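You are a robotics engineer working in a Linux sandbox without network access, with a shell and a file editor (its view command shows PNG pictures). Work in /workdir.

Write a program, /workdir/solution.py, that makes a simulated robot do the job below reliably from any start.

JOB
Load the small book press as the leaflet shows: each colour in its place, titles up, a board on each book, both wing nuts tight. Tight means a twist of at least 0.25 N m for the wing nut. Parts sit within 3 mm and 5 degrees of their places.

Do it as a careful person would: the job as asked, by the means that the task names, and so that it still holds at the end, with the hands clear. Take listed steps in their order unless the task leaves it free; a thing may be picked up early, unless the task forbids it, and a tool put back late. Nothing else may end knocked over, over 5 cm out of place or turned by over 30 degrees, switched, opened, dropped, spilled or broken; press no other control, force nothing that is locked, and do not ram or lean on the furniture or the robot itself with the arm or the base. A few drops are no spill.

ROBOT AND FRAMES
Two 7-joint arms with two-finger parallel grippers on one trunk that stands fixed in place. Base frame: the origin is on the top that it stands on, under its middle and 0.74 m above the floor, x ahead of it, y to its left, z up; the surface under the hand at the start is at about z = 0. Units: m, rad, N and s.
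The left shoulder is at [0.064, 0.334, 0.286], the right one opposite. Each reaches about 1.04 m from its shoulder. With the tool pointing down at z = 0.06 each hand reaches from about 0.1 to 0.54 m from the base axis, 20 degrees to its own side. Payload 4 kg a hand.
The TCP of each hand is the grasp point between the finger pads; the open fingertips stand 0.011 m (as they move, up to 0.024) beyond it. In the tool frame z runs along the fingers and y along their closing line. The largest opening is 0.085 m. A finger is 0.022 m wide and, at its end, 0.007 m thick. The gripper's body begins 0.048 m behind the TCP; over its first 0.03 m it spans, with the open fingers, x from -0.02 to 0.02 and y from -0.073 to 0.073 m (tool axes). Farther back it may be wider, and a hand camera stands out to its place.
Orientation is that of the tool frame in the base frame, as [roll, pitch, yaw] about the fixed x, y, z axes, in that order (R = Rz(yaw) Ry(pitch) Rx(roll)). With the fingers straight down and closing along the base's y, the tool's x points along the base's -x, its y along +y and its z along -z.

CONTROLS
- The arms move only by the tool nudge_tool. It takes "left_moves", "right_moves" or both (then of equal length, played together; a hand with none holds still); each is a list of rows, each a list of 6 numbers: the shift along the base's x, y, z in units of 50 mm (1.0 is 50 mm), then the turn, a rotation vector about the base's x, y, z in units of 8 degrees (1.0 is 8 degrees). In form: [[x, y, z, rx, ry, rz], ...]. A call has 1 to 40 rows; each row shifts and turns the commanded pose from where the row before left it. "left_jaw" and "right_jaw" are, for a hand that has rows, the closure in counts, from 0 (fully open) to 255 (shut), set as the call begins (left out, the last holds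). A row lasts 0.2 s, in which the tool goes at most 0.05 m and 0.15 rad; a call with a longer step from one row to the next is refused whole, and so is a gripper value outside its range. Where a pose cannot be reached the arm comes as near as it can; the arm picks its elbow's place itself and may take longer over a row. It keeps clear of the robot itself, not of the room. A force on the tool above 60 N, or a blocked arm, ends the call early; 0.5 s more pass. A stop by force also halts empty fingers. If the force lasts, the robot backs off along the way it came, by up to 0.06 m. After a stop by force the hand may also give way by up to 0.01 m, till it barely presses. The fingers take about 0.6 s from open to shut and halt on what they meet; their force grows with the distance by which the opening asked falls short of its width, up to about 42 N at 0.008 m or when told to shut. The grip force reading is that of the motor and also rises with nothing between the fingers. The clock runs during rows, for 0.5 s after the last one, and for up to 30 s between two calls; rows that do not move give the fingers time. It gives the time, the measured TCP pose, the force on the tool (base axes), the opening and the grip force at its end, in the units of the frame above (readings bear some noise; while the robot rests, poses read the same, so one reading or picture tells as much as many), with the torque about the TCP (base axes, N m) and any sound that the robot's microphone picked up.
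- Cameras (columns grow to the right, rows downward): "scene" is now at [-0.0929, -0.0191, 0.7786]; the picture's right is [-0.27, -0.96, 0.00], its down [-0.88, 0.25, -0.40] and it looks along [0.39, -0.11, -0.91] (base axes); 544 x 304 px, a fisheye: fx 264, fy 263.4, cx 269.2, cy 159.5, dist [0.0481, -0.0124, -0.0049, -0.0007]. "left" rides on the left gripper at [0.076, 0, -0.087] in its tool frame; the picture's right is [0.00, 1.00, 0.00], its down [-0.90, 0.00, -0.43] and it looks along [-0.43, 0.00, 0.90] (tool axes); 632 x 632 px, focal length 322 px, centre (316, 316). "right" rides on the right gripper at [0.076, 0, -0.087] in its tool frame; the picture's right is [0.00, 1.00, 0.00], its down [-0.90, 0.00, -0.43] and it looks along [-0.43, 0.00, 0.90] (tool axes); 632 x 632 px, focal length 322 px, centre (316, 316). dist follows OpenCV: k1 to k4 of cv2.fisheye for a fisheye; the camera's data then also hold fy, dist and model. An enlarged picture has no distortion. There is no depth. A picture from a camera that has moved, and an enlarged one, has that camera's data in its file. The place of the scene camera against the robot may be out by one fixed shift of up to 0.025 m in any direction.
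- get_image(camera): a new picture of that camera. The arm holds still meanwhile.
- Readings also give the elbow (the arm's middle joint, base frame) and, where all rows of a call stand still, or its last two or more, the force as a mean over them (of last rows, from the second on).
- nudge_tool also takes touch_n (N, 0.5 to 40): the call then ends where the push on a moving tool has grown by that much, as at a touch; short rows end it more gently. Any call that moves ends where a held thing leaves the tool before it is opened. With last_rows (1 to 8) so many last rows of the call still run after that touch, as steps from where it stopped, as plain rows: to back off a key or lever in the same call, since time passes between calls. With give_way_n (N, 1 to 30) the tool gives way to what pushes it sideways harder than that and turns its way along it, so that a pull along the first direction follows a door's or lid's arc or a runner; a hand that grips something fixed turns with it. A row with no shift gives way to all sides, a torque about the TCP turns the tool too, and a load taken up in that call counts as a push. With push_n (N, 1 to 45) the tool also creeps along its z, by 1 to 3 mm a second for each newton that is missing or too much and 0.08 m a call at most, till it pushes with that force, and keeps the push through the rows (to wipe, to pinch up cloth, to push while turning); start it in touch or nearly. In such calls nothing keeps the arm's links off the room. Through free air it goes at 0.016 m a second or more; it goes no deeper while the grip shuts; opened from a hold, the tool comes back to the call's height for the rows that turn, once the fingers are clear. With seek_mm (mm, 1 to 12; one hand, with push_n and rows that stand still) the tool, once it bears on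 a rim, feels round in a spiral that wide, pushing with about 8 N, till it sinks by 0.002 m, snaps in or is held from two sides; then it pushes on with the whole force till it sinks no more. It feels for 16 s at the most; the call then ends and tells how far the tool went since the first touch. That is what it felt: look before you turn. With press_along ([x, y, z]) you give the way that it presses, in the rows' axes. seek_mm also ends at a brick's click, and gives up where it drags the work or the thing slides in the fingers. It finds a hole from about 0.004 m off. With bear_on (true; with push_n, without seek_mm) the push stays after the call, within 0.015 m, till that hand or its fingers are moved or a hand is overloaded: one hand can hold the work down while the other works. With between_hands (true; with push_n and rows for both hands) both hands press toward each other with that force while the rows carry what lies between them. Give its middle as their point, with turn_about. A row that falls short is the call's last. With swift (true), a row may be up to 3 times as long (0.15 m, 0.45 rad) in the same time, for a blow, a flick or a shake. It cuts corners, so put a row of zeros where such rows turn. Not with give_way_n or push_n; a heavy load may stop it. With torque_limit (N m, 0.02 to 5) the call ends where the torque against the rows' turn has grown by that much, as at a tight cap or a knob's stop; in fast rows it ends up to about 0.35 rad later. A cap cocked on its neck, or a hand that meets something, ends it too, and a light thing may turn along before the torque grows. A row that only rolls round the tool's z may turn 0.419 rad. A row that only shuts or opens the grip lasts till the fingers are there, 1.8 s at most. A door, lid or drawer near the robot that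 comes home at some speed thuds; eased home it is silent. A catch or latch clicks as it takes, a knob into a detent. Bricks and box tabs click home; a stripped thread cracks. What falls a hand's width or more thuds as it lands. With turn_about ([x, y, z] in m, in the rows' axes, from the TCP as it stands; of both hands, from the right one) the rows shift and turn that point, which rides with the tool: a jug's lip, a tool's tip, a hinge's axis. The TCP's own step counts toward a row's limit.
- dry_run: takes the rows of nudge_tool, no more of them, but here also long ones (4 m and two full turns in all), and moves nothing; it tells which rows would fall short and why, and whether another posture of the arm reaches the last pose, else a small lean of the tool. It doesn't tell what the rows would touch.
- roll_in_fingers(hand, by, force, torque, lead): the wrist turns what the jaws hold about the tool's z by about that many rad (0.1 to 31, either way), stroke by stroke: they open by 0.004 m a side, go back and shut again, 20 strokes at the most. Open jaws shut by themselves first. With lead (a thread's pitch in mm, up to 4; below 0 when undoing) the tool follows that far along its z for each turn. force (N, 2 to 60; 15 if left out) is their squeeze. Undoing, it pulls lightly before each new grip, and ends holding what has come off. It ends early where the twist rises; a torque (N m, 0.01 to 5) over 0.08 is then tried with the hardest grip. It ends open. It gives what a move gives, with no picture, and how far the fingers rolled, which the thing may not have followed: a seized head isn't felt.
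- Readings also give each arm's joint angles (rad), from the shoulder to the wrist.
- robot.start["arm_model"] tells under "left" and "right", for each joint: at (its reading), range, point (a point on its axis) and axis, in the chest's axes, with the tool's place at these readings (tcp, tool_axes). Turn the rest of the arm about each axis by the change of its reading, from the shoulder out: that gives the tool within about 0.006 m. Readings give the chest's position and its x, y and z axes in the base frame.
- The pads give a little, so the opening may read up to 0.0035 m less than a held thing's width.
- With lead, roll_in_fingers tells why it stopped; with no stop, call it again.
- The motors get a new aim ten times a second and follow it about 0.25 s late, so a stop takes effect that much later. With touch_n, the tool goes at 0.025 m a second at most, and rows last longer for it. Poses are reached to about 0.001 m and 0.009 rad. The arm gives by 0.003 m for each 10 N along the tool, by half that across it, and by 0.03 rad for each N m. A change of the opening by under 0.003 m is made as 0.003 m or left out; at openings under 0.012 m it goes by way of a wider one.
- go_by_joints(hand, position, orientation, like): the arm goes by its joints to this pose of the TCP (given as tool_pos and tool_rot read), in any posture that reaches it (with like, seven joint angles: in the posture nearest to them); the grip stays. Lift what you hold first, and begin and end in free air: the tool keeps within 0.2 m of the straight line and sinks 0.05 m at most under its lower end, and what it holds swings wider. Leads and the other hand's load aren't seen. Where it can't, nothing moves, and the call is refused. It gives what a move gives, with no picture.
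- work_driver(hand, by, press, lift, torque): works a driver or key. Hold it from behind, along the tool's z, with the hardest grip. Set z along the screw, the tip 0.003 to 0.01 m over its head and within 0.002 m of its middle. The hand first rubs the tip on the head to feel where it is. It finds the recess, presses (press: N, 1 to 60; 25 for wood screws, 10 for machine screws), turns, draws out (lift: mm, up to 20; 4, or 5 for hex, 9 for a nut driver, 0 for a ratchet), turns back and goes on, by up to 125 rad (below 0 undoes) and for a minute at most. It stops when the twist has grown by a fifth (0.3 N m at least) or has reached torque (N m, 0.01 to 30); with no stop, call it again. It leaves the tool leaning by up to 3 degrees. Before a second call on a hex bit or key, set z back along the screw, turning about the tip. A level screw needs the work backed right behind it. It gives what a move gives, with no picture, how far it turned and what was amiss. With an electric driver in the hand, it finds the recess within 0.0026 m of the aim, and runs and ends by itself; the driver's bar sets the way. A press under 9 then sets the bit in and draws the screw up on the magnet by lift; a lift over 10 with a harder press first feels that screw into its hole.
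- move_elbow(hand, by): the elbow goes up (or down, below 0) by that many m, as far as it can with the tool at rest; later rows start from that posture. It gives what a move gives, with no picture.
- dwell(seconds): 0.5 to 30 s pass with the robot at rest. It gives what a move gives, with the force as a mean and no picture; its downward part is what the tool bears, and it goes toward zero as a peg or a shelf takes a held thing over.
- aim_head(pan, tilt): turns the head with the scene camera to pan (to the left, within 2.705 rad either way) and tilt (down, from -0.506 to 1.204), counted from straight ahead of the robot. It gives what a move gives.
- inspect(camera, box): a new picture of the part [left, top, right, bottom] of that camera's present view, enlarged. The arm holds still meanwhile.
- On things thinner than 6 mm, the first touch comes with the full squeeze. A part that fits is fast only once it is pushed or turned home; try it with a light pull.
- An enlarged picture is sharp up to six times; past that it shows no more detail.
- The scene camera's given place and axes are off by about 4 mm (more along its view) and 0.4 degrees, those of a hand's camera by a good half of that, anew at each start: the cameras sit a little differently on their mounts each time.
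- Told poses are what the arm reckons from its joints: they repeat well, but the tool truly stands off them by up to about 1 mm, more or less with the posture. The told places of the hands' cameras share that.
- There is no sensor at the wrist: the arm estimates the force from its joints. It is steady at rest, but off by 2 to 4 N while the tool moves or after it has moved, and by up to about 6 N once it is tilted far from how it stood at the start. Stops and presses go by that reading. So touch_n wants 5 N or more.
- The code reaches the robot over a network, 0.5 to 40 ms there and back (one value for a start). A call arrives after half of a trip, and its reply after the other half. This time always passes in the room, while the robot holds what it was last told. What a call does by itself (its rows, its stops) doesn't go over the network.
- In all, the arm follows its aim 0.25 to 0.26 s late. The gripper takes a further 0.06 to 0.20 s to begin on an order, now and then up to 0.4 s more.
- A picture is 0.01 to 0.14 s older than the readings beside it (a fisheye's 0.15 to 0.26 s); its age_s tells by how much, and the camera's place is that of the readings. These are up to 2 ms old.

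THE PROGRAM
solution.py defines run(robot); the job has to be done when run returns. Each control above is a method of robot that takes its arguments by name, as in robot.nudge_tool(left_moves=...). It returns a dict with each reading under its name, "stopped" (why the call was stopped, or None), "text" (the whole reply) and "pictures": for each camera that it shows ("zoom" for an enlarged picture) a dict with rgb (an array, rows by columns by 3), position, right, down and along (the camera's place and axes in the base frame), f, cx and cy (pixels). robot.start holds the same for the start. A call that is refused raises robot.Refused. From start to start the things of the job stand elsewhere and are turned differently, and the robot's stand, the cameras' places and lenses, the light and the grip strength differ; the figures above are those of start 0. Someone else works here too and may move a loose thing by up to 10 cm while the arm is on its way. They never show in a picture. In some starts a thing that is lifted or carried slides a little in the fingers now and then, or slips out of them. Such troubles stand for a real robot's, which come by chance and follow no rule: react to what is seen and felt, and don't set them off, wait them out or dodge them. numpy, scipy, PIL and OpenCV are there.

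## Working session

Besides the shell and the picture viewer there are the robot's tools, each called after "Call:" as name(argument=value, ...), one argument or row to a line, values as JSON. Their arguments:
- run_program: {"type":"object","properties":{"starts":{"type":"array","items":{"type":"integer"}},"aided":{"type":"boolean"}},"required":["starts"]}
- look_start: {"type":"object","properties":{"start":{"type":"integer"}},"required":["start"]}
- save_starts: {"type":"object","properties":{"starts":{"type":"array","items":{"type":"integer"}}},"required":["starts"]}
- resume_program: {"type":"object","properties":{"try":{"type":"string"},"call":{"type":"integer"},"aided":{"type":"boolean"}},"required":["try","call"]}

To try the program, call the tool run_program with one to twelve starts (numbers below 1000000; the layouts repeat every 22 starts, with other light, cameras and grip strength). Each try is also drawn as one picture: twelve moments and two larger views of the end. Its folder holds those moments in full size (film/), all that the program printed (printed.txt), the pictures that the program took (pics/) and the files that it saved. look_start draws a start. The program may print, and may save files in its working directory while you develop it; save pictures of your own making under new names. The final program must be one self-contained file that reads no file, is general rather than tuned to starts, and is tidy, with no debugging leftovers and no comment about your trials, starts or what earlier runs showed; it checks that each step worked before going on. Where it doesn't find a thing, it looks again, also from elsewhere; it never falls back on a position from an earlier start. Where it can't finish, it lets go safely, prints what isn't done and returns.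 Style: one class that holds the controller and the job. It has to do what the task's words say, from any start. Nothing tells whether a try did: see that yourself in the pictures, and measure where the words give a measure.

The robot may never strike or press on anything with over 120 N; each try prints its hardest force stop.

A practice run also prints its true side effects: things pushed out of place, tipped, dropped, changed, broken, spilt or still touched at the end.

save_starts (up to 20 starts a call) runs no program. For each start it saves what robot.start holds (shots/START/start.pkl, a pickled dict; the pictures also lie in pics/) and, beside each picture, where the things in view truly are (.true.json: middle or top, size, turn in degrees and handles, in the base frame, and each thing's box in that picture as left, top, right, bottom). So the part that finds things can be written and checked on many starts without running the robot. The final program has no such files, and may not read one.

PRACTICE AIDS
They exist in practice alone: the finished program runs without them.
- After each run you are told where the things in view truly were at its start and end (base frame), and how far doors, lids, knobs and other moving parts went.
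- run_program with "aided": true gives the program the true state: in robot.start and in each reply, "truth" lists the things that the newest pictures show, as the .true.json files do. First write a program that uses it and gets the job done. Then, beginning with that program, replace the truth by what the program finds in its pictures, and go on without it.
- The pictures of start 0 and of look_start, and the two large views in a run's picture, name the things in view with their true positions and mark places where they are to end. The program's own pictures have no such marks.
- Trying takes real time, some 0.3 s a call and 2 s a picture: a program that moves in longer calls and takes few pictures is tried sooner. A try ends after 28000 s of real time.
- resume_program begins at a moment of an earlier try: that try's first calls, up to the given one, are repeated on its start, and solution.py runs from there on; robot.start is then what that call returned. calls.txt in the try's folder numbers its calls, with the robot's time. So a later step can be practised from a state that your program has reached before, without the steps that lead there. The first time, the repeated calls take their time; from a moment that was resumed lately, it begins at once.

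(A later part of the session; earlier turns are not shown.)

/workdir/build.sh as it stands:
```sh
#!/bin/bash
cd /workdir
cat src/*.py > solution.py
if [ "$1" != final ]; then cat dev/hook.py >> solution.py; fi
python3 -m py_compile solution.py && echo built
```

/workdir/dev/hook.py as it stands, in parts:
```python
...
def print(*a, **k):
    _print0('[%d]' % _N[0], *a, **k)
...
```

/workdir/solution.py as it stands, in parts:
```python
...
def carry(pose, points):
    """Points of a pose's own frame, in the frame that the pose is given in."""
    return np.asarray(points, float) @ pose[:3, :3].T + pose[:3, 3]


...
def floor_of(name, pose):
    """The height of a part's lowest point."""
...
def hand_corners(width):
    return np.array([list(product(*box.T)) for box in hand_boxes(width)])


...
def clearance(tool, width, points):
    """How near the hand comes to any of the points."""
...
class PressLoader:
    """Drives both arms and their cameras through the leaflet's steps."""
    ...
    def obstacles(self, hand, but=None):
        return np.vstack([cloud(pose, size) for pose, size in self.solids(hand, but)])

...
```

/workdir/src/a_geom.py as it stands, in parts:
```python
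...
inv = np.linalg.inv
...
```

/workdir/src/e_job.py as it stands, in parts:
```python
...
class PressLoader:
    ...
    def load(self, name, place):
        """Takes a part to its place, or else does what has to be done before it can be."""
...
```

View /workdir/runs/019_start8/film.png

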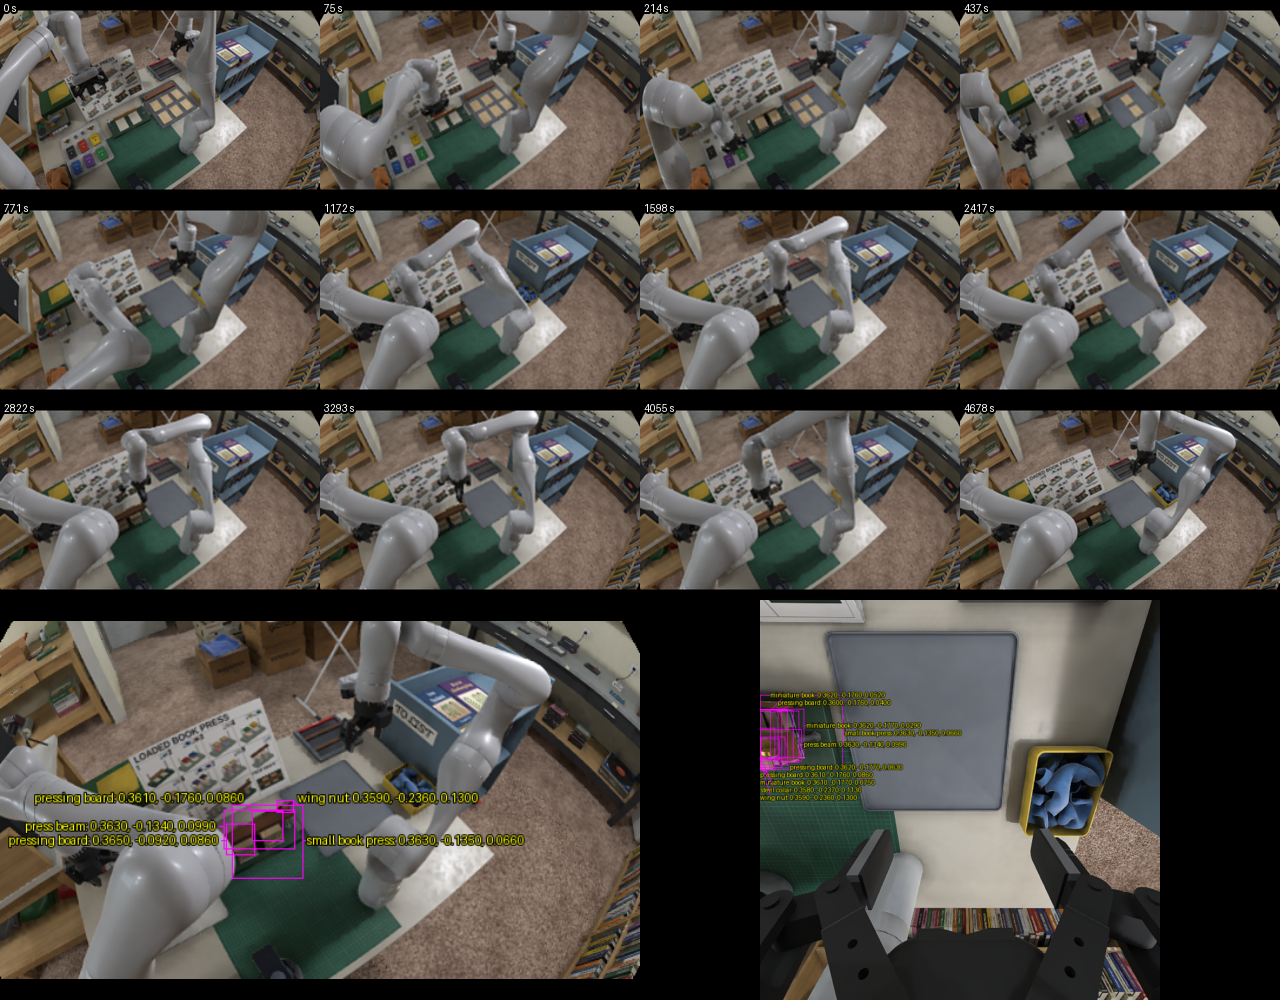

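```bash
cd /workdir && grep -v "torque grew" runs/019_start8/printed.txt | cut -c1-1500; cat dev/rep.py | head -40
```

```text
[41] survey 3s 17 least merit 0.66
[148] Setback: the yellow is not where it was seen.
[156] hunt yellow [0.394 0.088] 5s [([0.306, 0.075, 0.004], 0, np.float64(1.0))]
[255] Setback: the black has slid too far in the fingers.
[267] hunt black [0.394 0.252] 5s [([0.371, 0.251, 0.004], 0, np.float64(0.99))]
[1095] Setback: the wing nuts do not come tight.
[1632] Setback: the wing nuts do not come tight.
[2187] Setback: the wing nuts do not come tight.
[2724] Setback: the wing nuts do not come tight.
[3198] The press is loaded and both wing nuts are tight.
red -0.4,0.6/0.0/0.97 | blu 1.0,0.8/0.2/0.91 | boa 0.0,-0.5/0.5/0.65 | boa 0.2,-0.9/0.4/0.84 | gre 0.7,0.4/0.6/1.00 | boa 0.5,-1.5/0.3/1.00 | gre 0.6,0.1/0.4/1.00 | yel -0.5,0.6/0.1/1.00 | boa 0.8,1.3/0.3/1.00 | boa 0.2,0.1/0.1/1.00 | pur -0.3,-0.1/0.1/1.00 | boa 0.1,0.5/0.2/0.86 | pur -0.6,-0.2/0.0/1.00 | bla 0.2,-0.1/0.2/0.93 | boa -0.4,0.3/0.1/1.00 | boa -0.7,-0.2/0.2/1.00 | bea 0.3,-0.6/0.3/0.82 | col 0.3,0.3/0.0/0.81 | col 0.7,-0.2/0.0/0.84 | t7.0:0.00 | t7.0:0.00 | g3.22 | t5.0:0.00 | g2.69 | t4.1:0.00 | g0.25 | t0.4:0.00 | g-0.15 | t0.4:0.00 | g-0.13 | t0.4:0.00 | g0.02 | t0.4:0.00 | g-0.60 | t0.4:0.00 | g-0.04 | t0.4:0.23 | g-0.27 | t0.4:0.16 | g-0.12 | t0.4:0.12 | g-0.31 | t0.4:0.08 | g-0.69 | t0.4:0.02 | g-0.41 | t0.4:0.00 | g-0.02 | t0.4:0.16 | g-0.42 | t0.4:0.02 | g-0.10 | t0.4:0.30 | g-0.55 | t0.4:0.15 | g-0.01 | t0.4:0.27 | g-0.57 | t0.4:0.05 | g-0.04 | t0.4:0.27 | g-0.77 | t0.4:0.23 | g0.03 | t0.4:0.09 | g-0.56 | t0.4:0.14 | g-0.05 | t0.4:0.20 | g-0.76 | t0.4:0.30 | g0.04 | t0.4:0.31 | g-0.69 | t0.4:0.51 | g-0.05 | t0.4:0.25 | g-0.67 | t0.4:0.32 | g-0.04 | t0.4:0.34 | g-0.58 | t0.4:0.22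 | g0.01 | t0.4:0.24 | g-0.75 | t0.4:0.26 | g0.07 | t0.4:0.14 | g-0.69 | t0.4:0.29 | g0.04 | t0.4:0.39 | g-0.67 | t0.4:0.17 | g0.09 | t0.4:0.33 | g-0.76 | t0.4:0.41 | g0.07 | t0.4:0.23 | g-0.66 | t0.4:0.35 | g-0.11 | t0.4:0.16 | g-0.75 | t0.4:0.17 | g-0.39 | t0.4:0.30 | g-0.56 | t0.4:0.27 | g-0.03 | t0.4:0.20 | g-0.72 | t0.4:0.26 | g0.10 | t0.4:0.24 | g-0.65 | t0.4:0.31 | g0.05 |
calls 3198 cpu 57
"""rep.py RUN [call numbers]: overlays of the fits made on those pictures; without numbers lists the calls"""
import sys,pickle,glob,numpy as np,cv2
np.set_printoptions(suppress=True,precision=1)
from PIL import Image,ImageDraw
run=glob.glob('/workdir/runs/'+sys.argv[1]+'*')[0]
D=pickle.load(open(run+'/log.pkl','rb'))
args=sys.argv[2:]
if args and args[0]=='l':
    a,b=int(args[1]),int(args[2])
    for n,name,k,r in D['log']:
        if not a<=n<=b: continue
        if name=='nudge_tool' and isinstance(r,dict):
            h='left' if 'left_moves' in k else 'right'; m=np.array(k[h+'_moves']); t=m.sum(0)
            print(n,h[0],len(m),'d',np.round(t[:3]*50,1),np.round(t[3:]*8,1),{x:y for x,y in k.items() if 'moves' not in x},'->',np.round(np.array(r[h+'_tool_pos'])*1000,1),np.round(np.degrees(r[h+'_tool_rot']),1),'w%.1f'%(r[h+'_grip_width']*1000),'F',r[h+'_contact_force'],'T',r[h+'_wrist_torque'],r['stopped'] or '')
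        else: print(n,name,k if len(str(k))<200 else '',r if isinstance(r,str) else '')
    sys.exit()
size=632; cols=2
if args[0].startswith('c'): cols=int(args[0][1:]); size=min(632,1500//cols); args=args[1:]
ims=[]
PN=[e[0] for e in D['log'] if e[1] in('inspect','get_image')]; PF=sorted((f for f in glob.glob(run+'/pics/*.png') if '/000_' not in f),key=lambda f:int(f.split('/')[-1].split('_')[0]))
if len(PN)!=len(PF): print('picture count differs',len(PN),len(PF)); PF=PF[-len(PN):]
for n in map(int,args):
    if n not in PN: print('no picture',n); continue
    f=[PF[PN.index(n)]]
    im=np.array(Image.open(f[0]).convert('RGB')); txt=str(n)
    F=[x for x in D['fits'] if x['n']==n]
    if F:
        c=np.unpackbits(F[-1]['clear'])[:im.shape[0]*im.shape[1]].reshape(im.shape[:2])
        cs,_=cv2.findContours(1-c,cv2.RETR_LIST,cv2.CHAIN_APPROX_NONE); cv2.drawContours(im,cs,-1,(255,120,0),1)
    for x in F:
        for p,m,w in zip(x['uv'],x['miss'],x['weight']):
            cv2.circle(im,tuple(np.rint(p).astype(int).tolist()),1,(0,255,0) if w>0 and abs(m)<0.0004 else (255,0,255),-1)
        txt+=' %s %.2f'%(x['model'][:6],x['support'])
    i=Image.fromarray(im).resize((size,size*im.shape[0]//im.shape[1]),Image.LANCZOS); ImageDraw.Draw(i).text((3,3),txt[:90],fill=(255,255,0)); ims.append(i)
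W=Image.new('RGB',(size*min(cols,len(ims)),size*((len(ims)+cols-1)//cols)))
for k,i in enumerate(ims): W.paste(i,((k%cols)*size,(k//cols)*size))
W.save('/workdir/dev/m.png')
```

```bash
cd /workdir && python3 - <<'E'
import pickle,numpy as np
D=pickle.load(open('runs/019_start8/log.pkl','rb'))
for n,name,a,r in D['log']:
    if 676<=n<=785 and name=='nudge_tool':
        rows=np.array(a['right_moves']) if 'right_moves' in a else None
        if rows is None: continue
        if n in (699,720): print(r['text'][:700])
        print(n,len(rows),'dz%.1f rz%.0f'%(rows[:,2].sum()*50,rows[:,5].sum()*8),a.get('right_jaw',''),'S' if r['stopped'] else '', 'j7 %.3f'%r['right_joint angles'][6],'w%.1f'%(r['right_grip_width']*1e3),'g%.0f'%r['right_grip_force'],np.round(r['right_contact_force'],0),'T',r['right_wrist_torque'][2])
E
```

```text
677 3 dz0.0 rz0 81  j7 -0.344 w58.5 g0 [ 0. -1. -3.] T 0.07
678 12 dz0.0 rz84   j7 1.121 w58.5 g0 [-0.  1. -2.] T 0.1
679 13 dz-56.0 rz-0   j7 1.080 w58.5 g0 [ 1.  0. -0.] T 0.07
680 1 dz0.0 rz0   j7 1.080 w58.5 g0 [ 1.  0. -0.] T 0.07
681 1 dz0.0 rz0   j7 1.080 w58.5 g0 [ 1.  0. -0.] T 0.07
682 3 dz0.0 rz0 255  j7 1.084 w20.9 g20 [ 2.  3. -1.] T 0.14
683 1 dz-0.2 rz0   j7 1.084 w20.9 g21 [ 2.  3. -1.] T 0.14
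684 22 dz0.0 rz-70   j7 -0.049 w20.9 g21 [ 1.  4. -2.] T 0.15
685 3 dz0.0 rz0 81  j7 -0.058 w58.1 g0 [-0.  0. -1.] T -0.02
686 1 dz0.0 rz0   j7 -0.058 w58.1 g0 [-0.  0. -1.] T -0.02
687 1 dz0.0 rz0   j7 -0.058 w58.1 g0 [-0. -0. -1.] T -0.02
688 4 dz46.2 rz0   j7 -0.012 w58.1 g0 [ 1.  0. -3.] T -0.02
689 10 dz9.5 rz-41 81  j7 -0.403 w58.1 g0 [ 0.  0. -1.] T -0.06
691 3 dz0.0 rz0 81  j7 -0.403 w58.1 g0 [ 0.  1. -1.] T -0.05
692 12 dz0.0 rz87   j7 0.925 w58.1 g0 [ 1.  1. -1.] T 0.09
693 12 dz-54.5 rz0   j7 0.874 w58.1 g0 [ 1.  0. -1.] T 0.01
694 2 dz0.0 rz0   j7 0.874 w58.1 g0 [ 1.  2. -1.] T 0.02
695 1 dz0.0 rz0   j7 0.876 w58.1 g0 [ 1.  2. -1.] T 0.03
696 1 dz0.0 rz0   j7 0.876 w58.1 g0 [ 1.  2. -1.] T 0.02
697 3 dz0.0 rz0 255  j7 0.881 w20.9 g21 [ 3.  2. -1.] T 0.03
698 1 dz-0.2 rz0   j7 0.881 w20.9 g21 [ 3.  2. -1.] T 0.1
clock: 1256.2
left_tool_pos: [0.3295, 0.1954, 0.2701]
left_tool_rot: [-3.138, -0.002, 0.0]
left_contact_force: [1.0, -1.9, 1.1]
left_wrist_torque: [0.19, -0.13, 0.12]
left_grip_width: 0.0847
left_grip_force: 0.1
left_joint angles: [1.536, 0.901, 2.122, 1.981, -0.737, 1.698, 0.698]
left_elbow: [0.0869, -0.0019, 0.543]
right_tool_pos: [0.3601, -0.2367, 0.1444]
right_tool_rot: [3.135, 0.002, 1.574]
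right_contact_force: [1.5, 1.6, -0.9]
right_wrist_torque: [-0.1, 0.18, 0.19]
right_grip_width: 0.0213
right_grip_force: 21.0
right_joint angles: [-0.602, 1.07, -1.731, 2.147, 1.072, 1.428, 0.024]
right_elbow: [0.3539, -0.5481, 0.4941]
right joints allow a turn about the tool's z of: [5.061, -3.316]
c
699 22 dz0.0 rz-70  S j7 0.024 w21.3 g21 [ 2.  2. -1.] T 0.19
700 1 dz0.0 rz0   j7 0.026 w21.3 g22 [ 1.  1. -0.] T 0.32
701 1 dz0.0 rz0   j7 0.028 w21.3 g21 [ 1.  0. -1.] T 0.27
702 3 dz0.0 rz0 81  j7 0.019 w58.5 g0 [-0.  1. -1.] T 0.04
703 1 dz0.0 rz0   j7 0.019 w58.5 g0 [-0.  1. -1.] T 0.04
704 1 dz0.0 rz0   j7 0.019 w58.5 g0 [-0.  1. -1.] T 0.04
705 4 dz45.6 rz0   j7 0.079 w58.5 g0 [ 0.  0. -2.] T 0.21
706 10 dz10.0 rz-5 81  j7 -0.187 w58.5 g0 [ 0.  0. -1.] T 0.16
708 3 dz0.0 rz0 81  j7 -0.187 w58.5 g0 [ 0.  0. -1.] T 0.15
709 6 dz0.0 rz35   j7 0.361 w58.5 g0 [ 1.  0. -2.] T 0.0
710 13 dz-55.2 rz-0   j7 0.305 w58.5 g0 [ 1. -1.  1.] T 0.08
711 2 dz-0.1 rz-0   j7 0.298 w58.5 g0 [ 2. -1.  0.] T 0.13
712 2 dz-0.2 rz0   j7 0.305 w58.5 g0 [ 1. -1.  0.] T 0.12
713 2 dz0.1 rz-0   j7 0.307 w58.5 g0 [ 1.  0. -0.] T 0.1
714 2 dz-0.1 rz-0   j7 0.300 w58.5 g0 [ 0. -0. -1.] T 0.04
715 2 dz-0.0 rz0   j7 0.307 w58.5 g0 [ 0. -1. -2.] T 0.01
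716 1 dz0.0 rz0   j7 0.307 w58.5 g0 [ 0. -1. -2.] T 0.02
717 1 dz0.0 rz0   j7 0.307 w58.5 g0 [ 0. -1. -2.] T 0.02
718 3 dz0.0 rz0 255  j7 0.307 w20.5 g21 [ 2. -0. -2.] T 0.01
719 1 dz-0.2 rz0   j7 0.307 w20.5 g20 [ 2.  0. -2.] T 0.0
clock: 1282.6
left_tool_pos: [0.3295, 0.1954, 0.2701]
left_tool_rot: [-3.138, -0.002, 0.0]
left_contact_force: [0.9, -1.8, 0.7]
left_wrist_torque: [0.21, -0.15, 0.12]
left_grip_width: 0.0847
left_grip_force: 0.1
left_joint angles: [1.536, 0.901, 2.122, 1.981, -0.737, 1.698, 0.698]
left_elbow: [0.0869, -0.0019, 0.543]
right_tool_pos: [0.3671, -0.0326, 0.1441]
right_tool_rot: [-3.141, -0.005, 1.58]
right_contact_force: [0.9, 0.1, -2.3]
right_wrist_torque: [0.06, 0.09, 0.3]
right_grip_width: 0.0209
right_grip_force: 21.0
right_joint angles: [0.002, 1.056, -1.511, 1.794, 1.077, 1.403, -0.162]
right_elbow: [0.423, -0.3411, 0.4991]
right joints allow a turn about the tool's z of: [4.363, -3.316]
c
720 22 dz0.0 rz-70  S j7 -0.162 w20.9 g21 [ 1.  0. -2.] T 0.3
721 1 dz0.0 rz0   j7 -0.161 w20.9 g21 [ 1. -0. -2.] T 0.29
722 1 dz0.0 rz0   j7 -0.161 w20.9 g21 [ 1. -0. -2.] T 0.32
723 3 dz0.0 rz0 81  j7 -0.161 w58.5 g0 [ 1. -0. -2.] T 0.26
724 1 dz0.0 rz0   j7 -0.161 w58.5 g0 [ 1. -0. -2.] T 0.26
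725 1 dz0.0 rz0   j7 -0.161 w58.5 g0 [ 1. -1. -2.] T 0.27
726 4 dz45.9 rz0   j7 -0.113 w58.1 g0 [ 2. -1. -2.] T 0.16
727 10 dz9.8 rz-33 81  j7 -0.363 w58.1 g0 [ 2.  3. -1.] T 0.04
729 3 dz0.0 rz0 81  j7 -0.361 w58.1 g0 [ 2.  3. -1.] T 0.04
730 10 dz0.0 rz68   j7 0.599 w58.1 g0 [ 2. -1. -1.] T -0.26
731 13 dz-55.6 rz0   j7 0.553 w58.1 g0 [-1.  1.  1.] T 0.14
732 2 dz-0.4 rz0   j7 0.557 w58.1 g0 [ 0.  1. -1.] T 0.07
733 2 dz-0.3 rz-0   j7 0.545 w58.1 g0 [ 1.  1. -1.] T 0.09
734 2 dz0.6 rz0   j7 0.553 w58.5 g0 [ 1.  2. -1.] T 0.07
735 2 dz-0.5 rz0   j7 0.557 w58.1 g0 [ 1.  1. -1.] T 0.05
736 1 dz0.0 rz0   j7 0.557 w58.1 g0 [ 1.  1. -1.] T 0.05
737 1 dz0.0 rz0   j7 0.557 w58.1 g0 [ 1.  1. -1.] T 0.05
738 3 dz0.0 rz0 255  j7 0.557 w20.9 g21 [ 2.  2. -1.] T 0.04
739 1 dz-0.2 rz0   j7 0.557 w20.9 g21 [ 1.  1. -1.] T 0.1
740 22 dz0.0 rz-70  S j7 -0.028 w21.3 g20 [-0. -1. -1.] T 0.1
741 1 dz0.0 rz0   j7 -0.026 w21.3 g21 [-0. -1. -0.] T 0.15
742 1 dz0.0 rz0   j7 -0.026 w21.3 g20 [-0. -1. -1.] T 0.16
743 3 dz0.0 rz0 81  j7 -0.030 w58.5 g0 [-1. -1. -1.] T -0.01
744 1 dz0.0 rz0   j7 -0.030 w58.5 g0 [-1. -1. -1.] T -0.01
745 1 dz0.0 rz0   j7 -0.030 w58.5 g0 [-1. -1. -1.] T 0.0
746 4 dz46.3 rz0   j7 0.026 w58.5 g0 [ 0. -0. -3.] T 0.02
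747 10 dz10.4 rz-3 81  j7 -0.206 w58.5 g0 [ 0. -1. -2.] T -0.12
749 3 dz0.0 rz0 81  j7 -0.206 w58.5 g0 [ 0. -1. -2.] T -0.13
750 7 dz0.0 rz41   j7 0.421 w58.5 g0 [ 0. -1. -1.] T 0.19
751 13 dz-55.6 rz0   j7 0.374 w58.5 g0 [ 1. -2.  0.] T 0.1
752 1 dz0.0 rz0   j7 0.374 w58.5 g0 [ 1. -2.  0.] T 0.1
753 1 dz0.0 rz0   j7 0.374 w58.5 g0 [ 1. -1.  0.] T 0.1
754 3 dz0.0 rz0 255  j7 0.380 w20.9 g21 [3. 2. 0.] T -0.07
755 1 dz-0.2 rz0   j7 0.380 w20.9 g21 [4. 2. 0.] T -0.08
756 22 dz0.0 rz-70  S j7 -0.321 w20.9 g21 [1. 0. 0.] T 0.21
757 1 dz0.0 rz0   j7 -0.321 w20.9 g20 [1. 0. 0.] T 0.2
758 1 dz0.0 rz0   j7 -0.319 w20.9 g21 [ 1.  1. -0.] T 0.26
759 3 dz0.0 rz0 81  j7 -0.319 w58.5 g0 [ 1. -1. -0.] T 0.18
760 1 dz0.0 rz0   j7 -0.319 w58.5 g0 [ 1. -1. -0.] T 0.18
761 1 dz0.0 rz0   j7 -0.319 w58.5 g0 [ 1. -1. -0.] T 0.18
762 4 dz45.3 rz-0   j7 -0.272 w58.5 g0 [ 1. -1. -4.] T 0.01
763 10 dz10.0 rz-24 81  j7 -0.407 w58.1 g0 [ 1.  2. -1.] T 0.14
765 3 dz0.0 rz0 81  j7 -0.407 w58.1 g0 [ 1.  1. -1.] T 0.14
766 10 dz0.0 rz66   j7 0.534 w58.5 g0 [ 1.  0. -2.] T 0.16
767 13 dz-56.0 rz0   j7 0.478 w58.1 g0 [ 1. -1. -0.] T 0.23
768 2 dz0.3 rz0   j7 0.482 w58.1 g0 [-1. -0.  0.] T 0.07
769 2 dz0.2 rz0   j7 0.496 w58.1 g0 [ 0.  0. -1.] T -0.01
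770 2 dz0.1 rz-0   j7 0.490 w58.1 g0 [-1.  1. -1.] T 0.06
771 2 dz0.2 rz0   j7 0.483 w58.1 g0 [ 0.  1. -2.] T 0.1
772 2 dz0.1 rz0   j7 0.480 w58.5 g0 [ 0.  1. -2.] T 0.02
773 1 dz0.0 rz0   j7 0.480 w58.5 g0 [ 0.  1. -2.] T 0.03
774 1 dz0.0 rz0   j7 0.480 w58.5 g0 [ 0.  1. -2.] T 0.02
775 3 dz0.0 rz0 255  j7 0.487 w20.9 g21 [ 2.  0. -2.] T 0.04
776 1 dz-0.2 rz0   j7 0.487 w20.9 g21 [ 2.  1. -2.] T 0.0
777 22 dz0.0 rz-70  S j7 -0.080 w20.9 g21 [ 1.  1. -1.] T 0.04
778 1 dz0.0 rz0   j7 -0.079 w20.9 g21 [ 1.  0. -1.] T 0.06
779 1 dz0.0 rz0   j7 -0.079 w20.9 g20 [ 1.  0. -1.] T 0.07
780 3 dz0.0 rz0 81  j7 -0.079 w58.1 g0 [ 1.  0. -1.] T 0.06
781 1 dz0.0 rz0   j7 -0.079 w58.1 g0 [ 1.  0. -1.] T 0.05
782 1 dz0.0 rz0   j7 -0.079 w58.1 g0 [ 1.  0. -1.] T 0.05
783 4 dz45.7 rz-0   j7 -0.026 w58.1 g0 [ 1. -0. -3.] T 0.03
784 10 dz10.0 rz-2 81  j7 -0.236 w58.1 g0 [ 0. -1.  0.] T -0.07
```

```bash
cd /workdir && python3 - <<'E'
import pickle,numpy as np
D=pickle.load(open('runs/019_start8/log.pkl','rb'))
k=0
for n,name,a,r in D['log']:
    if n>=533 and n<1200 and name=='inspect':
        t=[x for x in r['truth'] if 'nut' in x['name']]
        if k==0: print(t[0])
        k+=1
        print(n,[(np.round(np.array(x.get('middle'))*1e3,1).tolist(),x.get('turn') or x.get('turned')) for x in t])
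E
for r in 017 018 019 016 015 014; do python3 - <<E
import pickle,numpy as np,glob
D=pickle.load(open(glob.glob('runs/$r*')[0]+'/log.pkl','rb'))
for h in ('left','right'):
    v=[(round(r[h+'_grip_width']*1e3),r[h+'_grip_force']) for n,name,a,r in D['log'] if isinstance(r,dict) and h+'_grip_force' in r and r[h+'_grip_force']>5]
    import collections
    d=collections.defaultdict(list)
    for w,f in v: d[w].append(f)
    print('$r',h,{w:round(np.median(f)) for w,f in sorted(d.items())})
E
done
```

```text
017 left {20: 21, 21: 21, 24: 18, 52: 19}
017 right {34: 19, 56: 19}
018 left {20: 21, 21: 21, 22: 21, 24: 21, 30: 21}
018 right {}
019 left {20: 21, 21: 21, 24: 19, 52: 19}
019 right {20: 21, 21: 21, 22: 21, 34: 19, 56: 19}
016 left {0: 17, 5: 19, 7: 21, 11: 21, 12: 21, 14: 21, 21: 21, 24: 18, 26: 21, 27: 21, 28: 21, 52: 19}
016 right {34: 19, 56: 19}
015 left {0: 16, 12: 21, 20: 21, 21: 20, 22: 21, 24: 20, 26: 21, 52: 19}
015 right {34: 19, 56: 19}
014 left {52: 36}
014 right {56: 37}Traceback (most recent call last):
  File "<stdin>", line 7, in <module>
IndexError: list index out of range
```

```bash
cd /workdir && python3 - <<'E'
import pickle,numpy as np
D=pickle.load(open('runs/019_start8/log.pkl','rb'))
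k=0
for n,name,a,r in D['log']:
    if n>=533 and n<1250 and name=='inspect':
        t=[x for x in r.get('truth',[]) if 'nut' in x['name']]
        if k<2: print(str(r.get('truth'))[:600])
        k+=1
        print(n,[{q:w for q,w in x.items() if q in('middle','turn','turned','turn_deg')} for x in t])
E
```

```text
[{'name': 'small book press', 'centre': [0.364, -0.134, 0.066], 'size': [0.24, 0.11, 0.132], 'yaw': -92.0, 'tilt': 0, 'foot_top_z': [0.0, 0.132]}, {'name': 'miniature book', 'centre': [0.366, -0.092, 0.029], 'size': [0.052, 0.072, 0.014], 'yaw': -92.0, 'tilt': 0, 'foot_top_z': [0.022, 0.036]}, {'name': 'pressing board', 'centre': [0.363, -0.176, 0.063], 'size': [0.056, 0.074, 0.009], 'yaw': -92.0, 'tilt': 0, 'foot_top_z': [0.059, 0.068]}, {'name': 'miniature book', 'centre': [0.363, -0.176, 0.029], 'size': [0.052, 0.072, 0.014], 'yaw': -92.0, 'tilt': 0, 'foot_top_z': [0.022, 0.036]}, {'name': 
536 []
[{'name': 'small book press', 'centre': [0.364, -0.134, 0.066], 'size': [0.24, 0.11, 0.132], 'yaw': -92.0, 'tilt': 0, 'foot_top_z': [0.0, 0.132]}, {'name': 'miniature book', 'centre': [0.366, -0.092, 0.029], 'size': [0.052, 0.072, 0.014], 'yaw': -92.0, 'tilt': 0, 'foot_top_z': [0.022, 0.036]}, {'name': 'pressing board', 'centre': [0.363, -0.176, 0.063], 'size': [0.056, 0.074, 0.009], 'yaw': -92.0, 'tilt': 0, 'foot_top_z': [0.059, 0.068]}, {'name': 'miniature book', 'centre': [0.363, -0.176, 0.029], 'size': [0.052, 0.072, 0.014], 'yaw': -92.0, 'tilt': 0, 'foot_top_z': [0.022, 0.036]}, {'name': 
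575 []
610 []
629 []
643 []
657 []
676 []
690 []
707 []
728 []
748 []
764 []
785 []
799 []
815 []
831 []
847 []
863 []
884 []
902 []
919 []
935 []
956 []
973 []
991 []
1007 []
1023 []
1044 []
1065 []
1081 []
1099 []
1101 []
1103 []
1105 []
1122 []
1143 []
1163 []
1179 []
1198 []
1218 []
1239 []
```

```bash
cd /workdir && python3 - <<'E'
import pickle,numpy as np
D=pickle.load(open('runs/019_start8/log.pkl','rb'))
L={n:(name,a,r) for n,name,a,r in D['log']}
best={}
for f in D['fits']:
    if f['model']=='nut_model' and f['n']>=533:
        if f['n'] not in best or f['support']>best[f['n']]['support']: best[f['n']]=f
ns=sorted(best)
for i,n in enumerate(ns):
    if i>44 and i<len(ns)-24: continue
    f=best[n]; p=f['pose']
    # find the spin
    s=''
    for m in range(n+1,ns[i+1] if i+1<len(ns) else n+30):
        if m in L and 'torque_limit' in L[m][1]:
            r=L[m][2]; r0=L[m-1][2]
            s+=' hand yaw %.0f->%.0f %s w%.1f'%(np.degrees(r0['right_tool_rot'][2])%180,np.degrees(r['right_tool_rot'][2])%180,'S' if r['stopped'] else '',r['right_grip_width']*1e3)
    print(n,'A' if p[1,3]>-0.13 else '          B','yaw %.0f'%(np.degrees(np.arctan2(p[1,0],p[0,0]))%180),'sup %.2f'%f['support'],s[:120])
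E
```

```text
536 A yaw 104 sup 0.93  hand yaw 104->134  w20.9 hand yaw 134->134  w20.9 hand yaw 134->134  w20.9 hand yaw 134->134  w20.9 hand yaw 134->134  
575           B yaw 80 sup 0.91  hand yaw 80->107  w20.9 hand yaw 107->108  w20.9 hand yaw 108->108  w20.9 hand yaw 108->108  w20.9 hand yaw 108->55  w2
610 A yaw 110 sup 0.81  hand yaw 109->40  w20.9
629           B yaw 54 sup 0.90  hand yaw 54->165  w20.5
643 A yaw 41 sup 0.93  hand yaw 41->151  w20.5
657           B yaw 180 sup 0.90  hand yaw 180->110  w21.3
676 A yaw 169 sup 0.96  hand yaw 169->99  w20.9
690           B yaw 146 sup 0.98  hand yaw 146->90 S w21.3
707 A yaw 120 sup 0.61  hand yaw 120->91 S w20.9
728           B yaw 126 sup 1.00  hand yaw 126->88 S w21.3
748 A yaw 125 sup 0.94  hand yaw 125->82 S w20.9
764           B yaw 124 sup 0.98  hand yaw 124->87 S w20.9
785 A yaw 111 sup 0.62  hand yaw 111->41  w21.3
799           B yaw 122 sup 0.98  hand yaw 122->85 S w21.3
815 A yaw 77 sup 0.83  hand yaw 77->41 S w20.9
831           B yaw 121 sup 0.97  hand yaw 120->85 S w21.3
847 A yaw 75 sup 0.82  hand yaw 75->36 S w20.9
863           B yaw 120 sup 0.97  hand yaw 121->85 S w21.3
884 A yaw 71 sup 0.88  hand yaw 71->21 S w20.9
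902           B yaw 120 sup 0.94  hand yaw 120->84 S w21.3
919 A yaw 55 sup 0.90  hand yaw 55->16 S w21.3
935           B yaw 120 sup 0.96  hand yaw 120->84 S w21.3
956 A yaw 63 sup 0.74  hand yaw 62->11 S w20.9
973           B yaw 119 sup 0.96  hand yaw 119->83 S w20.9
991 A yaw 46 sup 0.94  hand yaw 46->165 S w21.7
1007           B yaw 118 sup 0.97  hand yaw 118->83 S w21.3
1023 A yaw 22 sup 0.91  hand yaw 22->166 S w21.7
1044           B yaw 118 sup 0.98  hand yaw 118->81 S w21.3
1065 A yaw 22 sup 0.89  hand yaw 22->166 S w21.3
1081           B yaw 117 sup 0.96  hand yaw 117->81 S w21.3
1105 A yaw 23 sup 0.92  hand yaw 23->167 S w21.3
1122           B yaw 117 sup 0.96  hand yaw 117->82 S w20.9
1143 A yaw 22 sup 0.92  hand yaw 22->166 S w21.3
1163           B yaw 117 sup 0.95  hand yaw 116->81 S w21.3
1179 A yaw 22 sup 0.92  hand yaw 22->166 S w21.3
1198           B yaw 117 sup 0.98  hand yaw 117->81 S w21.3
1218 A yaw 22 sup 0.91  hand yaw 22->167 S w20.9
1239           B yaw 117 sup 0.96  hand yaw 117->81 S w21.3
1255 A yaw 22 sup 0.91  hand yaw 23->166 S w21.7
1272           B yaw 117 sup 0.97  hand yaw 117->81 S w20.9
1289 A yaw 22 sup 0.90  hand yaw 22->166 S w21.3
1310           B yaw 116 sup 0.96  hand yaw 116->80 S w21.3
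1326 A yaw 22 sup 0.90  hand yaw 22->167 S w20.9
1343           B yaw 116 sup 0.90  hand yaw 116->80 S w21.3
1360 A yaw 22 sup 0.92  hand yaw 23->166 S w21.3
2768 A yaw 22 sup 0.91  hand yaw 22->166 S w21.3
2787           B yaw 99 sup 0.94  hand yaw 99->63 S w21.3
2803 A yaw 22 sup 0.93  hand yaw 22->166 S w21.3
2823           B yaw 97 sup 0.68  hand yaw 97->63 S w21.3
2839 A yaw 22 sup 0.90  hand yaw 22->166 S w21.7
2855           B yaw 97 sup 0.67  hand yaw 97->60 S w20.9
2874 A yaw 22 sup 0.92  hand yaw 22->166 S w21.3
2895           B yaw 94 sup 0.76  hand yaw 94->59 S w21.3
2913 A yaw 22 sup 0.90  hand yaw 22->166 S w21.3
2934           B yaw 95 sup 0.56  hand yaw 95->57 S w21.3
2951 A yaw 22 sup 0.87  hand yaw 22->166 S w21.3
2972           B yaw 86 sup 0.43  hand yaw 86->57 S w21.3
2988 A yaw 22 sup 0.92  hand yaw 22->166 S w21.3
3005           B yaw 83 sup 0.44  hand yaw 83->55 S w20.9
3023 A yaw 22 sup 0.91  hand yaw 22->166 S w21.3
3040           B yaw 85 sup 0.44  hand yaw 85->51 S w21.7
3056 A yaw 22 sup 0.92  hand yaw 22->166 S w21.3
3077           B yaw 85 sup 0.57  hand yaw 85->50 S w21.3
3098 A yaw 22 sup 0.90  hand yaw 22->165 S w21.7
3116           B yaw 84 sup 0.56  hand yaw 84->50 S w21.3
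3133 A yaw 22 sup 0.90  hand yaw 22->166 S w20.9
3151           B yaw 84 sup 0.56  hand yaw 84->47 S w21.7
3167 A yaw 22 sup 0.91  hand yaw 22->165 S w21.7
3183           B yaw 87 sup 0.51  hand yaw 87->47 S w21.3
```

```bash
cd /workdir && python3 dev/rep.py 019 c3 707 785 2823 2972 3005 3183 && python3 - <<'E'
import pickle,numpy as np,glob
for run in sorted(glob.glob('runs/01[4-9]*')):
    D=pickle.load(open(run+'/log.pkl','rb'))
    for h in ('left','right'):
        f,b=[],[]
        for n,name,a,r in D['log']:
            if name=='nudge_tool' and isinstance(r,dict) and h+'_moves' in a and r[h+'_grip_force']<3:
                rz=np.array(a[h+'_moves'])[:,5].sum()*8
                if rz<-10: f.append(r[h+'_wrist_torque'][2])
                if rz>10: b.append(r[h+'_wrist_torque'][2])
        if len(f)>2 and len(b)>2: print(run[5:],h,'cw',len(f),np.round(np.percentile(f,[0,10,50,90,100]),2),'ccw',np.round(np.percentile(b,[0,10,50,90,100]),2))
E
```

```text
014_start1 right cw 3 [-0.01  0.01  0.07  0.07  0.07] ccw [0.09 0.09 0.14 0.18 0.19]
015_start2 right cw 10 [-0.06 -0.04  0.    0.04  0.07] ccw [-0.09 -0.03  0.03  0.06  0.07]
015_start5 left cw 6 [-0.05  0.    0.09  0.16  0.16] ccw [-0.18 -0.08  0.04  0.15  0.19]
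015_start5 right cw 13 [-0.21 -0.19 -0.08  0.03  0.04] ccw [-0.14 -0.13 -0.08  0.    0.12]
015_start8 left cw 5 [0.05 0.06 0.16 0.2  0.22] ccw [-0.01  0.09  0.18  0.27  0.31]
015_start8 right cw 7 [-0.08 -0.05  0.    0.04  0.04] ccw [-0.19 -0.17 -0.07  0.08  0.11]
016_start8 left cw 6 [0.   0.04 0.13 0.22 0.23] ccw [0.07 0.11 0.2  0.27 0.3 ]
016_start8 right cw 5 [0.01 0.03 0.07 0.13 0.17] ccw [-0.08 -0.06  0.01  0.13  0.18]
017_start8 left cw 4 [0.11 0.13 0.18 0.24 0.26] ccw [0.07 0.1  0.2  0.27 0.3 ]
017_start8 right cw 4 [-0.1  -0.08  0.02  0.1   0.12] ccw [0.   0.02 0.09 0.14 0.15]
019_start8 left cw 10 [0.08 0.09 0.17 0.21 0.35] ccw [0.   0.06 0.17 0.25 0.31]
019_start8 right cw 83 [-0.16 -0.05  0.09  0.2   0.4 ] ccw [-0.26 -0.06  0.09  0.23  0.34]
```

View /workdir/dev/m.png

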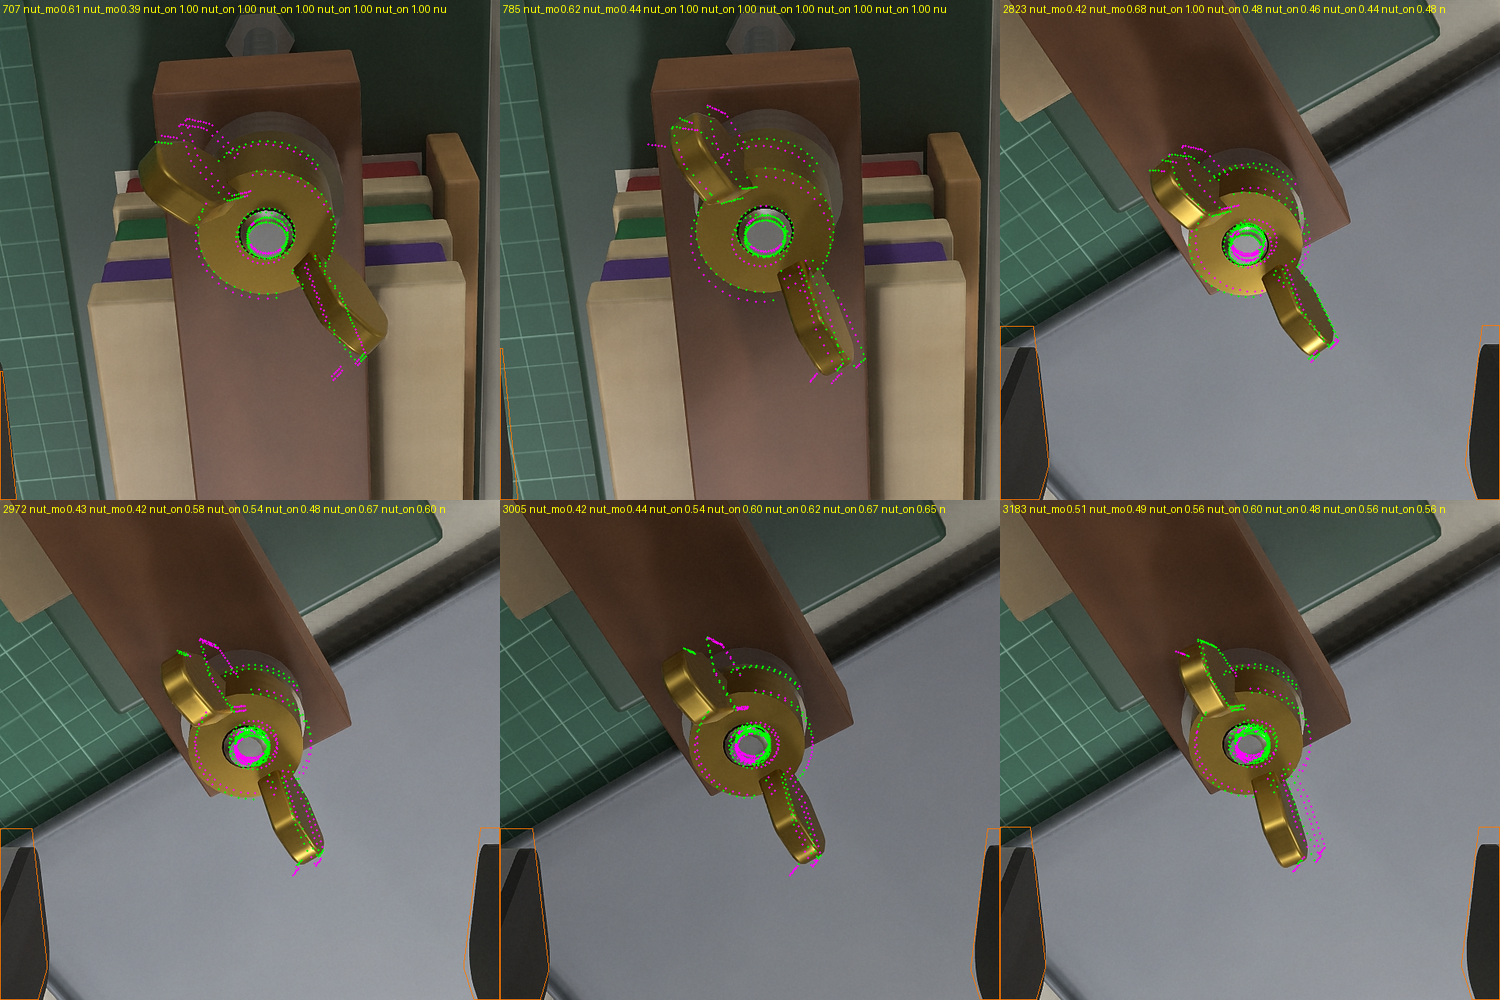

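```bash
cd /workdir && python3 dev/rep.py 019 l 244 258 | cut -c1-230; python3 dev/rep.py 019 c3 248 251 255; python3 - <<'E'
import pickle,numpy as np
from scipy.spatial.transform import Rotation as R
D=pickle.load(open('runs/019_start8/log.pkl','rb'))
for f in D['fits']:
    if 244<=f['n']<=256:
        e=np.linalg.inv(f['start'])@f['pose']
        print(f['n'],f['model'],round(f['support'],2),np.round(e[:3,3]*1e3,1),np.round(np.degrees(R.from_matrix(e[:3,:3]).as_rotvec()),1))
E
```

```text
244 inspect {'camera': 'left', 'box': [189, 64, 581, 456]} 
245 dry_run  
246 l 15 d [  5.1 343.8  26.4] [-0.4  0.1  3. ] {'left_jaw': 69} -> [393.2 252.5 189.3] [179.9   8.3   0.9] w63.1 F [0.0, -2.3, 0.9] T [0.13, -0.31, 0.1] 
247 l 2 d [ 0.6 -1.1  0. ] [-0.2 -0.2  0. ] {} -> [393.9 250.6 189.2] [179.7   7.8   0.8] w63.1 F [0.0, -1.2, 1.2] T [0.12, -0.21, 0.11] 
248 l 20 d [ -0.1   0.8 -90. ] [0.  0.3 0.1] {'touch_n': 10} -> [393.3 251.1 100.2] [179.8   8.1   1.3] w63.1 F [0.0, -1.8, 2.4] T [0.11, -0.18, 0.1] 
249 inspect {'camera': 'left', 'box': [236, 221, 400, 385]} 
250 l 2 d [-0.2  0.4 -0. ] [ 0.3 -0.2  0. ] {} -> [393.5 251.  100.4] [179.7   8.1   1.2] w63.1 F [0.2, -1.9, 2.6] T [0.1, -0.13, 0.1] 
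251 l 19 d [  0.1   0.9 -71.2] [ 0.3 -0.1 -0.3] {'touch_n': 7} -> [393.8 251.6  28.2] [-179.5    8.2    1.3] w63.1 F [2.0, -1.9, 1.1] T [0.16, 0.18, 0.14] 
252 inspect {'camera': 'left', 'box': [199, 269, 441, 511]} 
253 l 3 d [0. 0. 0.] [0. 0. 0.] {'left_jaw': 129} -> [393.9 251.6  28.2] [-179.5    8.2    1.3] w52.1 F [1.8, -2.0, 1.2] T [0.16, 0.09, 0.14] 
254 l 23 d [  -7.2 -429.3  160.8] [ 0.5  0.2 -2.7] {} -> [ 385.9 -177.5  188.9] [-179.2    8.3   -1.2] w52.1 F [0.3, -1.1, -0.8] T [0.1, -0.05, 0.17] 
255 get_image {'camera': 'left'} 
256 l 18 d [  8.  429.1   1.1] [-0.3 -0.1  2.6] {} -> [393.8 251.6 189.7] [-179.5    8.3    1. ] w52.1 F [0.2, -2.8, -0.4] T [0.3, -0.21, 0.05] 
257 l 2 d [0.1 0.  0. ] [ 0.  -0.1  0.3] {} -> [394.  251.1 190.5] [-179.5    8.3    1.5] w52.1 F [0.1, -2.8, -0.8] T [0.27, -0.13, 0.09] 
258 l 24 d [  -0.1    0.5 -112.3] [ 0.  -0.1 -0.2] {'touch_n': 10} -> [394.  251.7  77.3] [-179.4    8.3    1. ] w52.1 F [-1.0, -1.5, 0.3] T [0.09, -0.33, 0.25] 
no picture 248
no picture 251
244 press_model.<locals>.model 0.9 [-0.4 -0.3  0.2] [-0.  -0.   0.1]
244 slab_model.<locals>.model 0.98 [-0.3 -0.2 -0.3] [ 0.1 -0.  -0.1]
244 cover_model 1.0 [-0.   0.1  0.3] [-0.  -0.  -0.1]
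249 slab_model.<locals>.model 0.99 [-0.6  0.4 -0.1] [-0.2  0.   0. ]
249 cover_model 1.0 [-0.  -0.5  0. ] [ 0.2 -0.  -0. ]
252 slab_model.<locals>.model 0.99 [-0.1 -0.7 -0.6] [ 0. -0. -0.]
252 cover_model 1.0 [-0.1  0.5  0.5] [-0.  -0.1 -0. ]
255 cover_model 0.97 [-0.1 -0.2  0.2] [ 0.1 -0.1  0.1]
255 press_model.<locals>.model 0.93 [ 0.1 -0.4 -0.2] [-0.  -0.  -0.1]
```

View /workdir/dev/m.png

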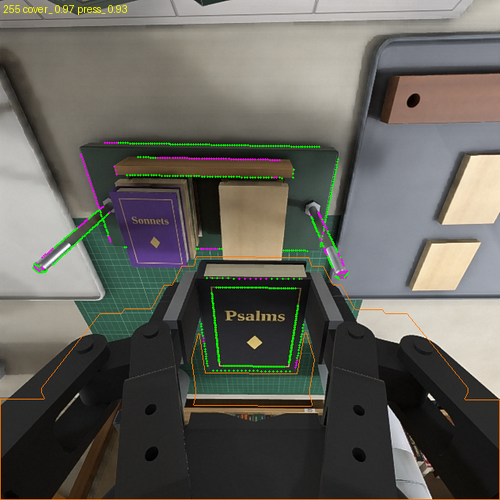

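```bash
cd /workdir && cat dev/off.py | head -40; ./build.sh final; cat > dev/t12.py <<'E'
import pickle,numpy as np,sys
sys.path.insert(0,'/workdir')
import solution as S
from solution import *
D=pickle.load(open('runs/019_start8/log.pkl','rb'))
L={n:(name,a,r) for n,name,a,r in D['log']}
x=PressLoader.__new__(PressLoader); vars(x).update(pickle.loads(D['snap'][244])); x.state=L[254][2]
F=[f for f in D['fits'] if f['n']==255]
held=inv(x.tool('left'))@F[0]['pose']; name,place=x.todo[0]; target=F[1]['pose']@place
tool=target@inv(held); pts=x.obstacles('left')
print(name,'tips above floor',(carry(tool,hand_corners(0.052))[...,2].min()-floor_of(name,target))*1e3)
pts=pts[pts[:,2]>floor_of(name,target)+0.003]
print([clearance(tool,w,pts)*1e3 for w in (0.052,0.058,0.06,0.062)])
E
python3 dev/t12.py
```

```text
import sys,pickle,json,os
from PIL import Image, ImageDraw
src=''.join(open('/workdir/src/'+f).read() for f in sorted(os.listdir('/workdir/src')) if f[0] in 'abcd' and f.endswith('.py'))
exec(compile(src,'src','exec'))
np.set_printoptions(precision=2,suppress=True,linewidth=170)
def mkview(p,mend=np.eye(4)):
    T=frame(*p['position']); T[:3,:3]=Rotation.from_matrix(np.array([p['right'],p['down'],p['along']]).T).as_matrix()
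    return SimpleNamespace(image=p['rgb'].astype(np.float32),camera=T@mend,f=p['f'],centre=np.array([p['cx'],p['cy']])-0.5,cast=np.zeros(2,np.float32),clear=np.ones(p['rgb'].shape[:2],bool),blurred={})
def loadpic(path):
    d=json.load(open(path.replace('.png','.json'))); d['rgb']=np.array(Image.open(path).convert('RGB')); return d
def draw(view,pose,model,reach=0.7*MM,k=1):
    im=np.clip(view.image,0,255).astype(np.uint8).copy()
    im[~view.clear]=im[~view.clear]//2+np.array([60,0,0],np.uint8)
    if k!=1: im=cv2.resize(im,None,fx=k,fy=k,interpolation=cv2.INTER_CUBIC)
    e=find_edges(view,pose,model,reach)
    if e is None: return im
    m=misses(view,pose,e)[0]; uv=pixels(view,carry(inv(view.camera)@pose,e.points))
    for p,mm,w in zip(uv,m,e.weight):
        cv2.circle(im,tuple(np.rint((p+0.5)*k-0.5).astype(int)),1,(0,255,0) if w>0 and abs(mm)<0.3*MM else (255,0,255),-1)
    return im
def sheet(ims,cols,size,out='/workdir/dev/m.png',labels=None):
    W=Image.new('RGB',(size*cols,size*((len(ims)+cols-1)//cols)))
    for k,i in enumerate(ims):
        i=Image.fromarray(i); i=i.resize((size,int(size*i.height/i.width)),Image.LANCZOS)
        if labels: ImageDraw.Draw(i).text((3,3),str(labels[k]),fill=(255,255,0))
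        W.paste(i,((k%cols)*size,(k//cols)*size))
    W.save(out)
def show(T): return 'xyz %s rot %s'%(T[:3,3]*1000,Rotation.from_matrix(T[:3,:3]).as_euler('xyz',degrees=True))
def bystroke(view,pose,model,reach=1*MM):
    e=find_edges(view,pose,model,reach); m=misses(view,pose,e)[0]
    return {int(s):round(float(np.median(m[e.stroke==s]))*1000,2) for s in np.unique(e.stroke)}
import glob
def loadrun(run):
    run=glob.glob('/workdir/runs/'+run+'*')[0]
    D=pickle.load(open(run+'/log.pkl','rb'))
    PN=[e[0] for e in D['log'] if e[1] in('inspect','get_image')]
    PF=sorted((f for f in glob.glob(run+'/pics/*.png') if '/000_' not in f),key=lambda f:int(f.split('/')[-1].split('_')[0]))[-len(PN):]
    D['files']=dict(zip(PN,PF)); return D
def viewof(D,x):
    im=np.array(Image.open(D['files'][x['n']]).convert('RGB')).astype(np.float32)
built
black tips above floor 0.95306404179267
[np.float64(9.391118293172408), np.float64(9.208090282884841), np.float64(9.209619780974407), np.float64(9.232176111768094)]
```

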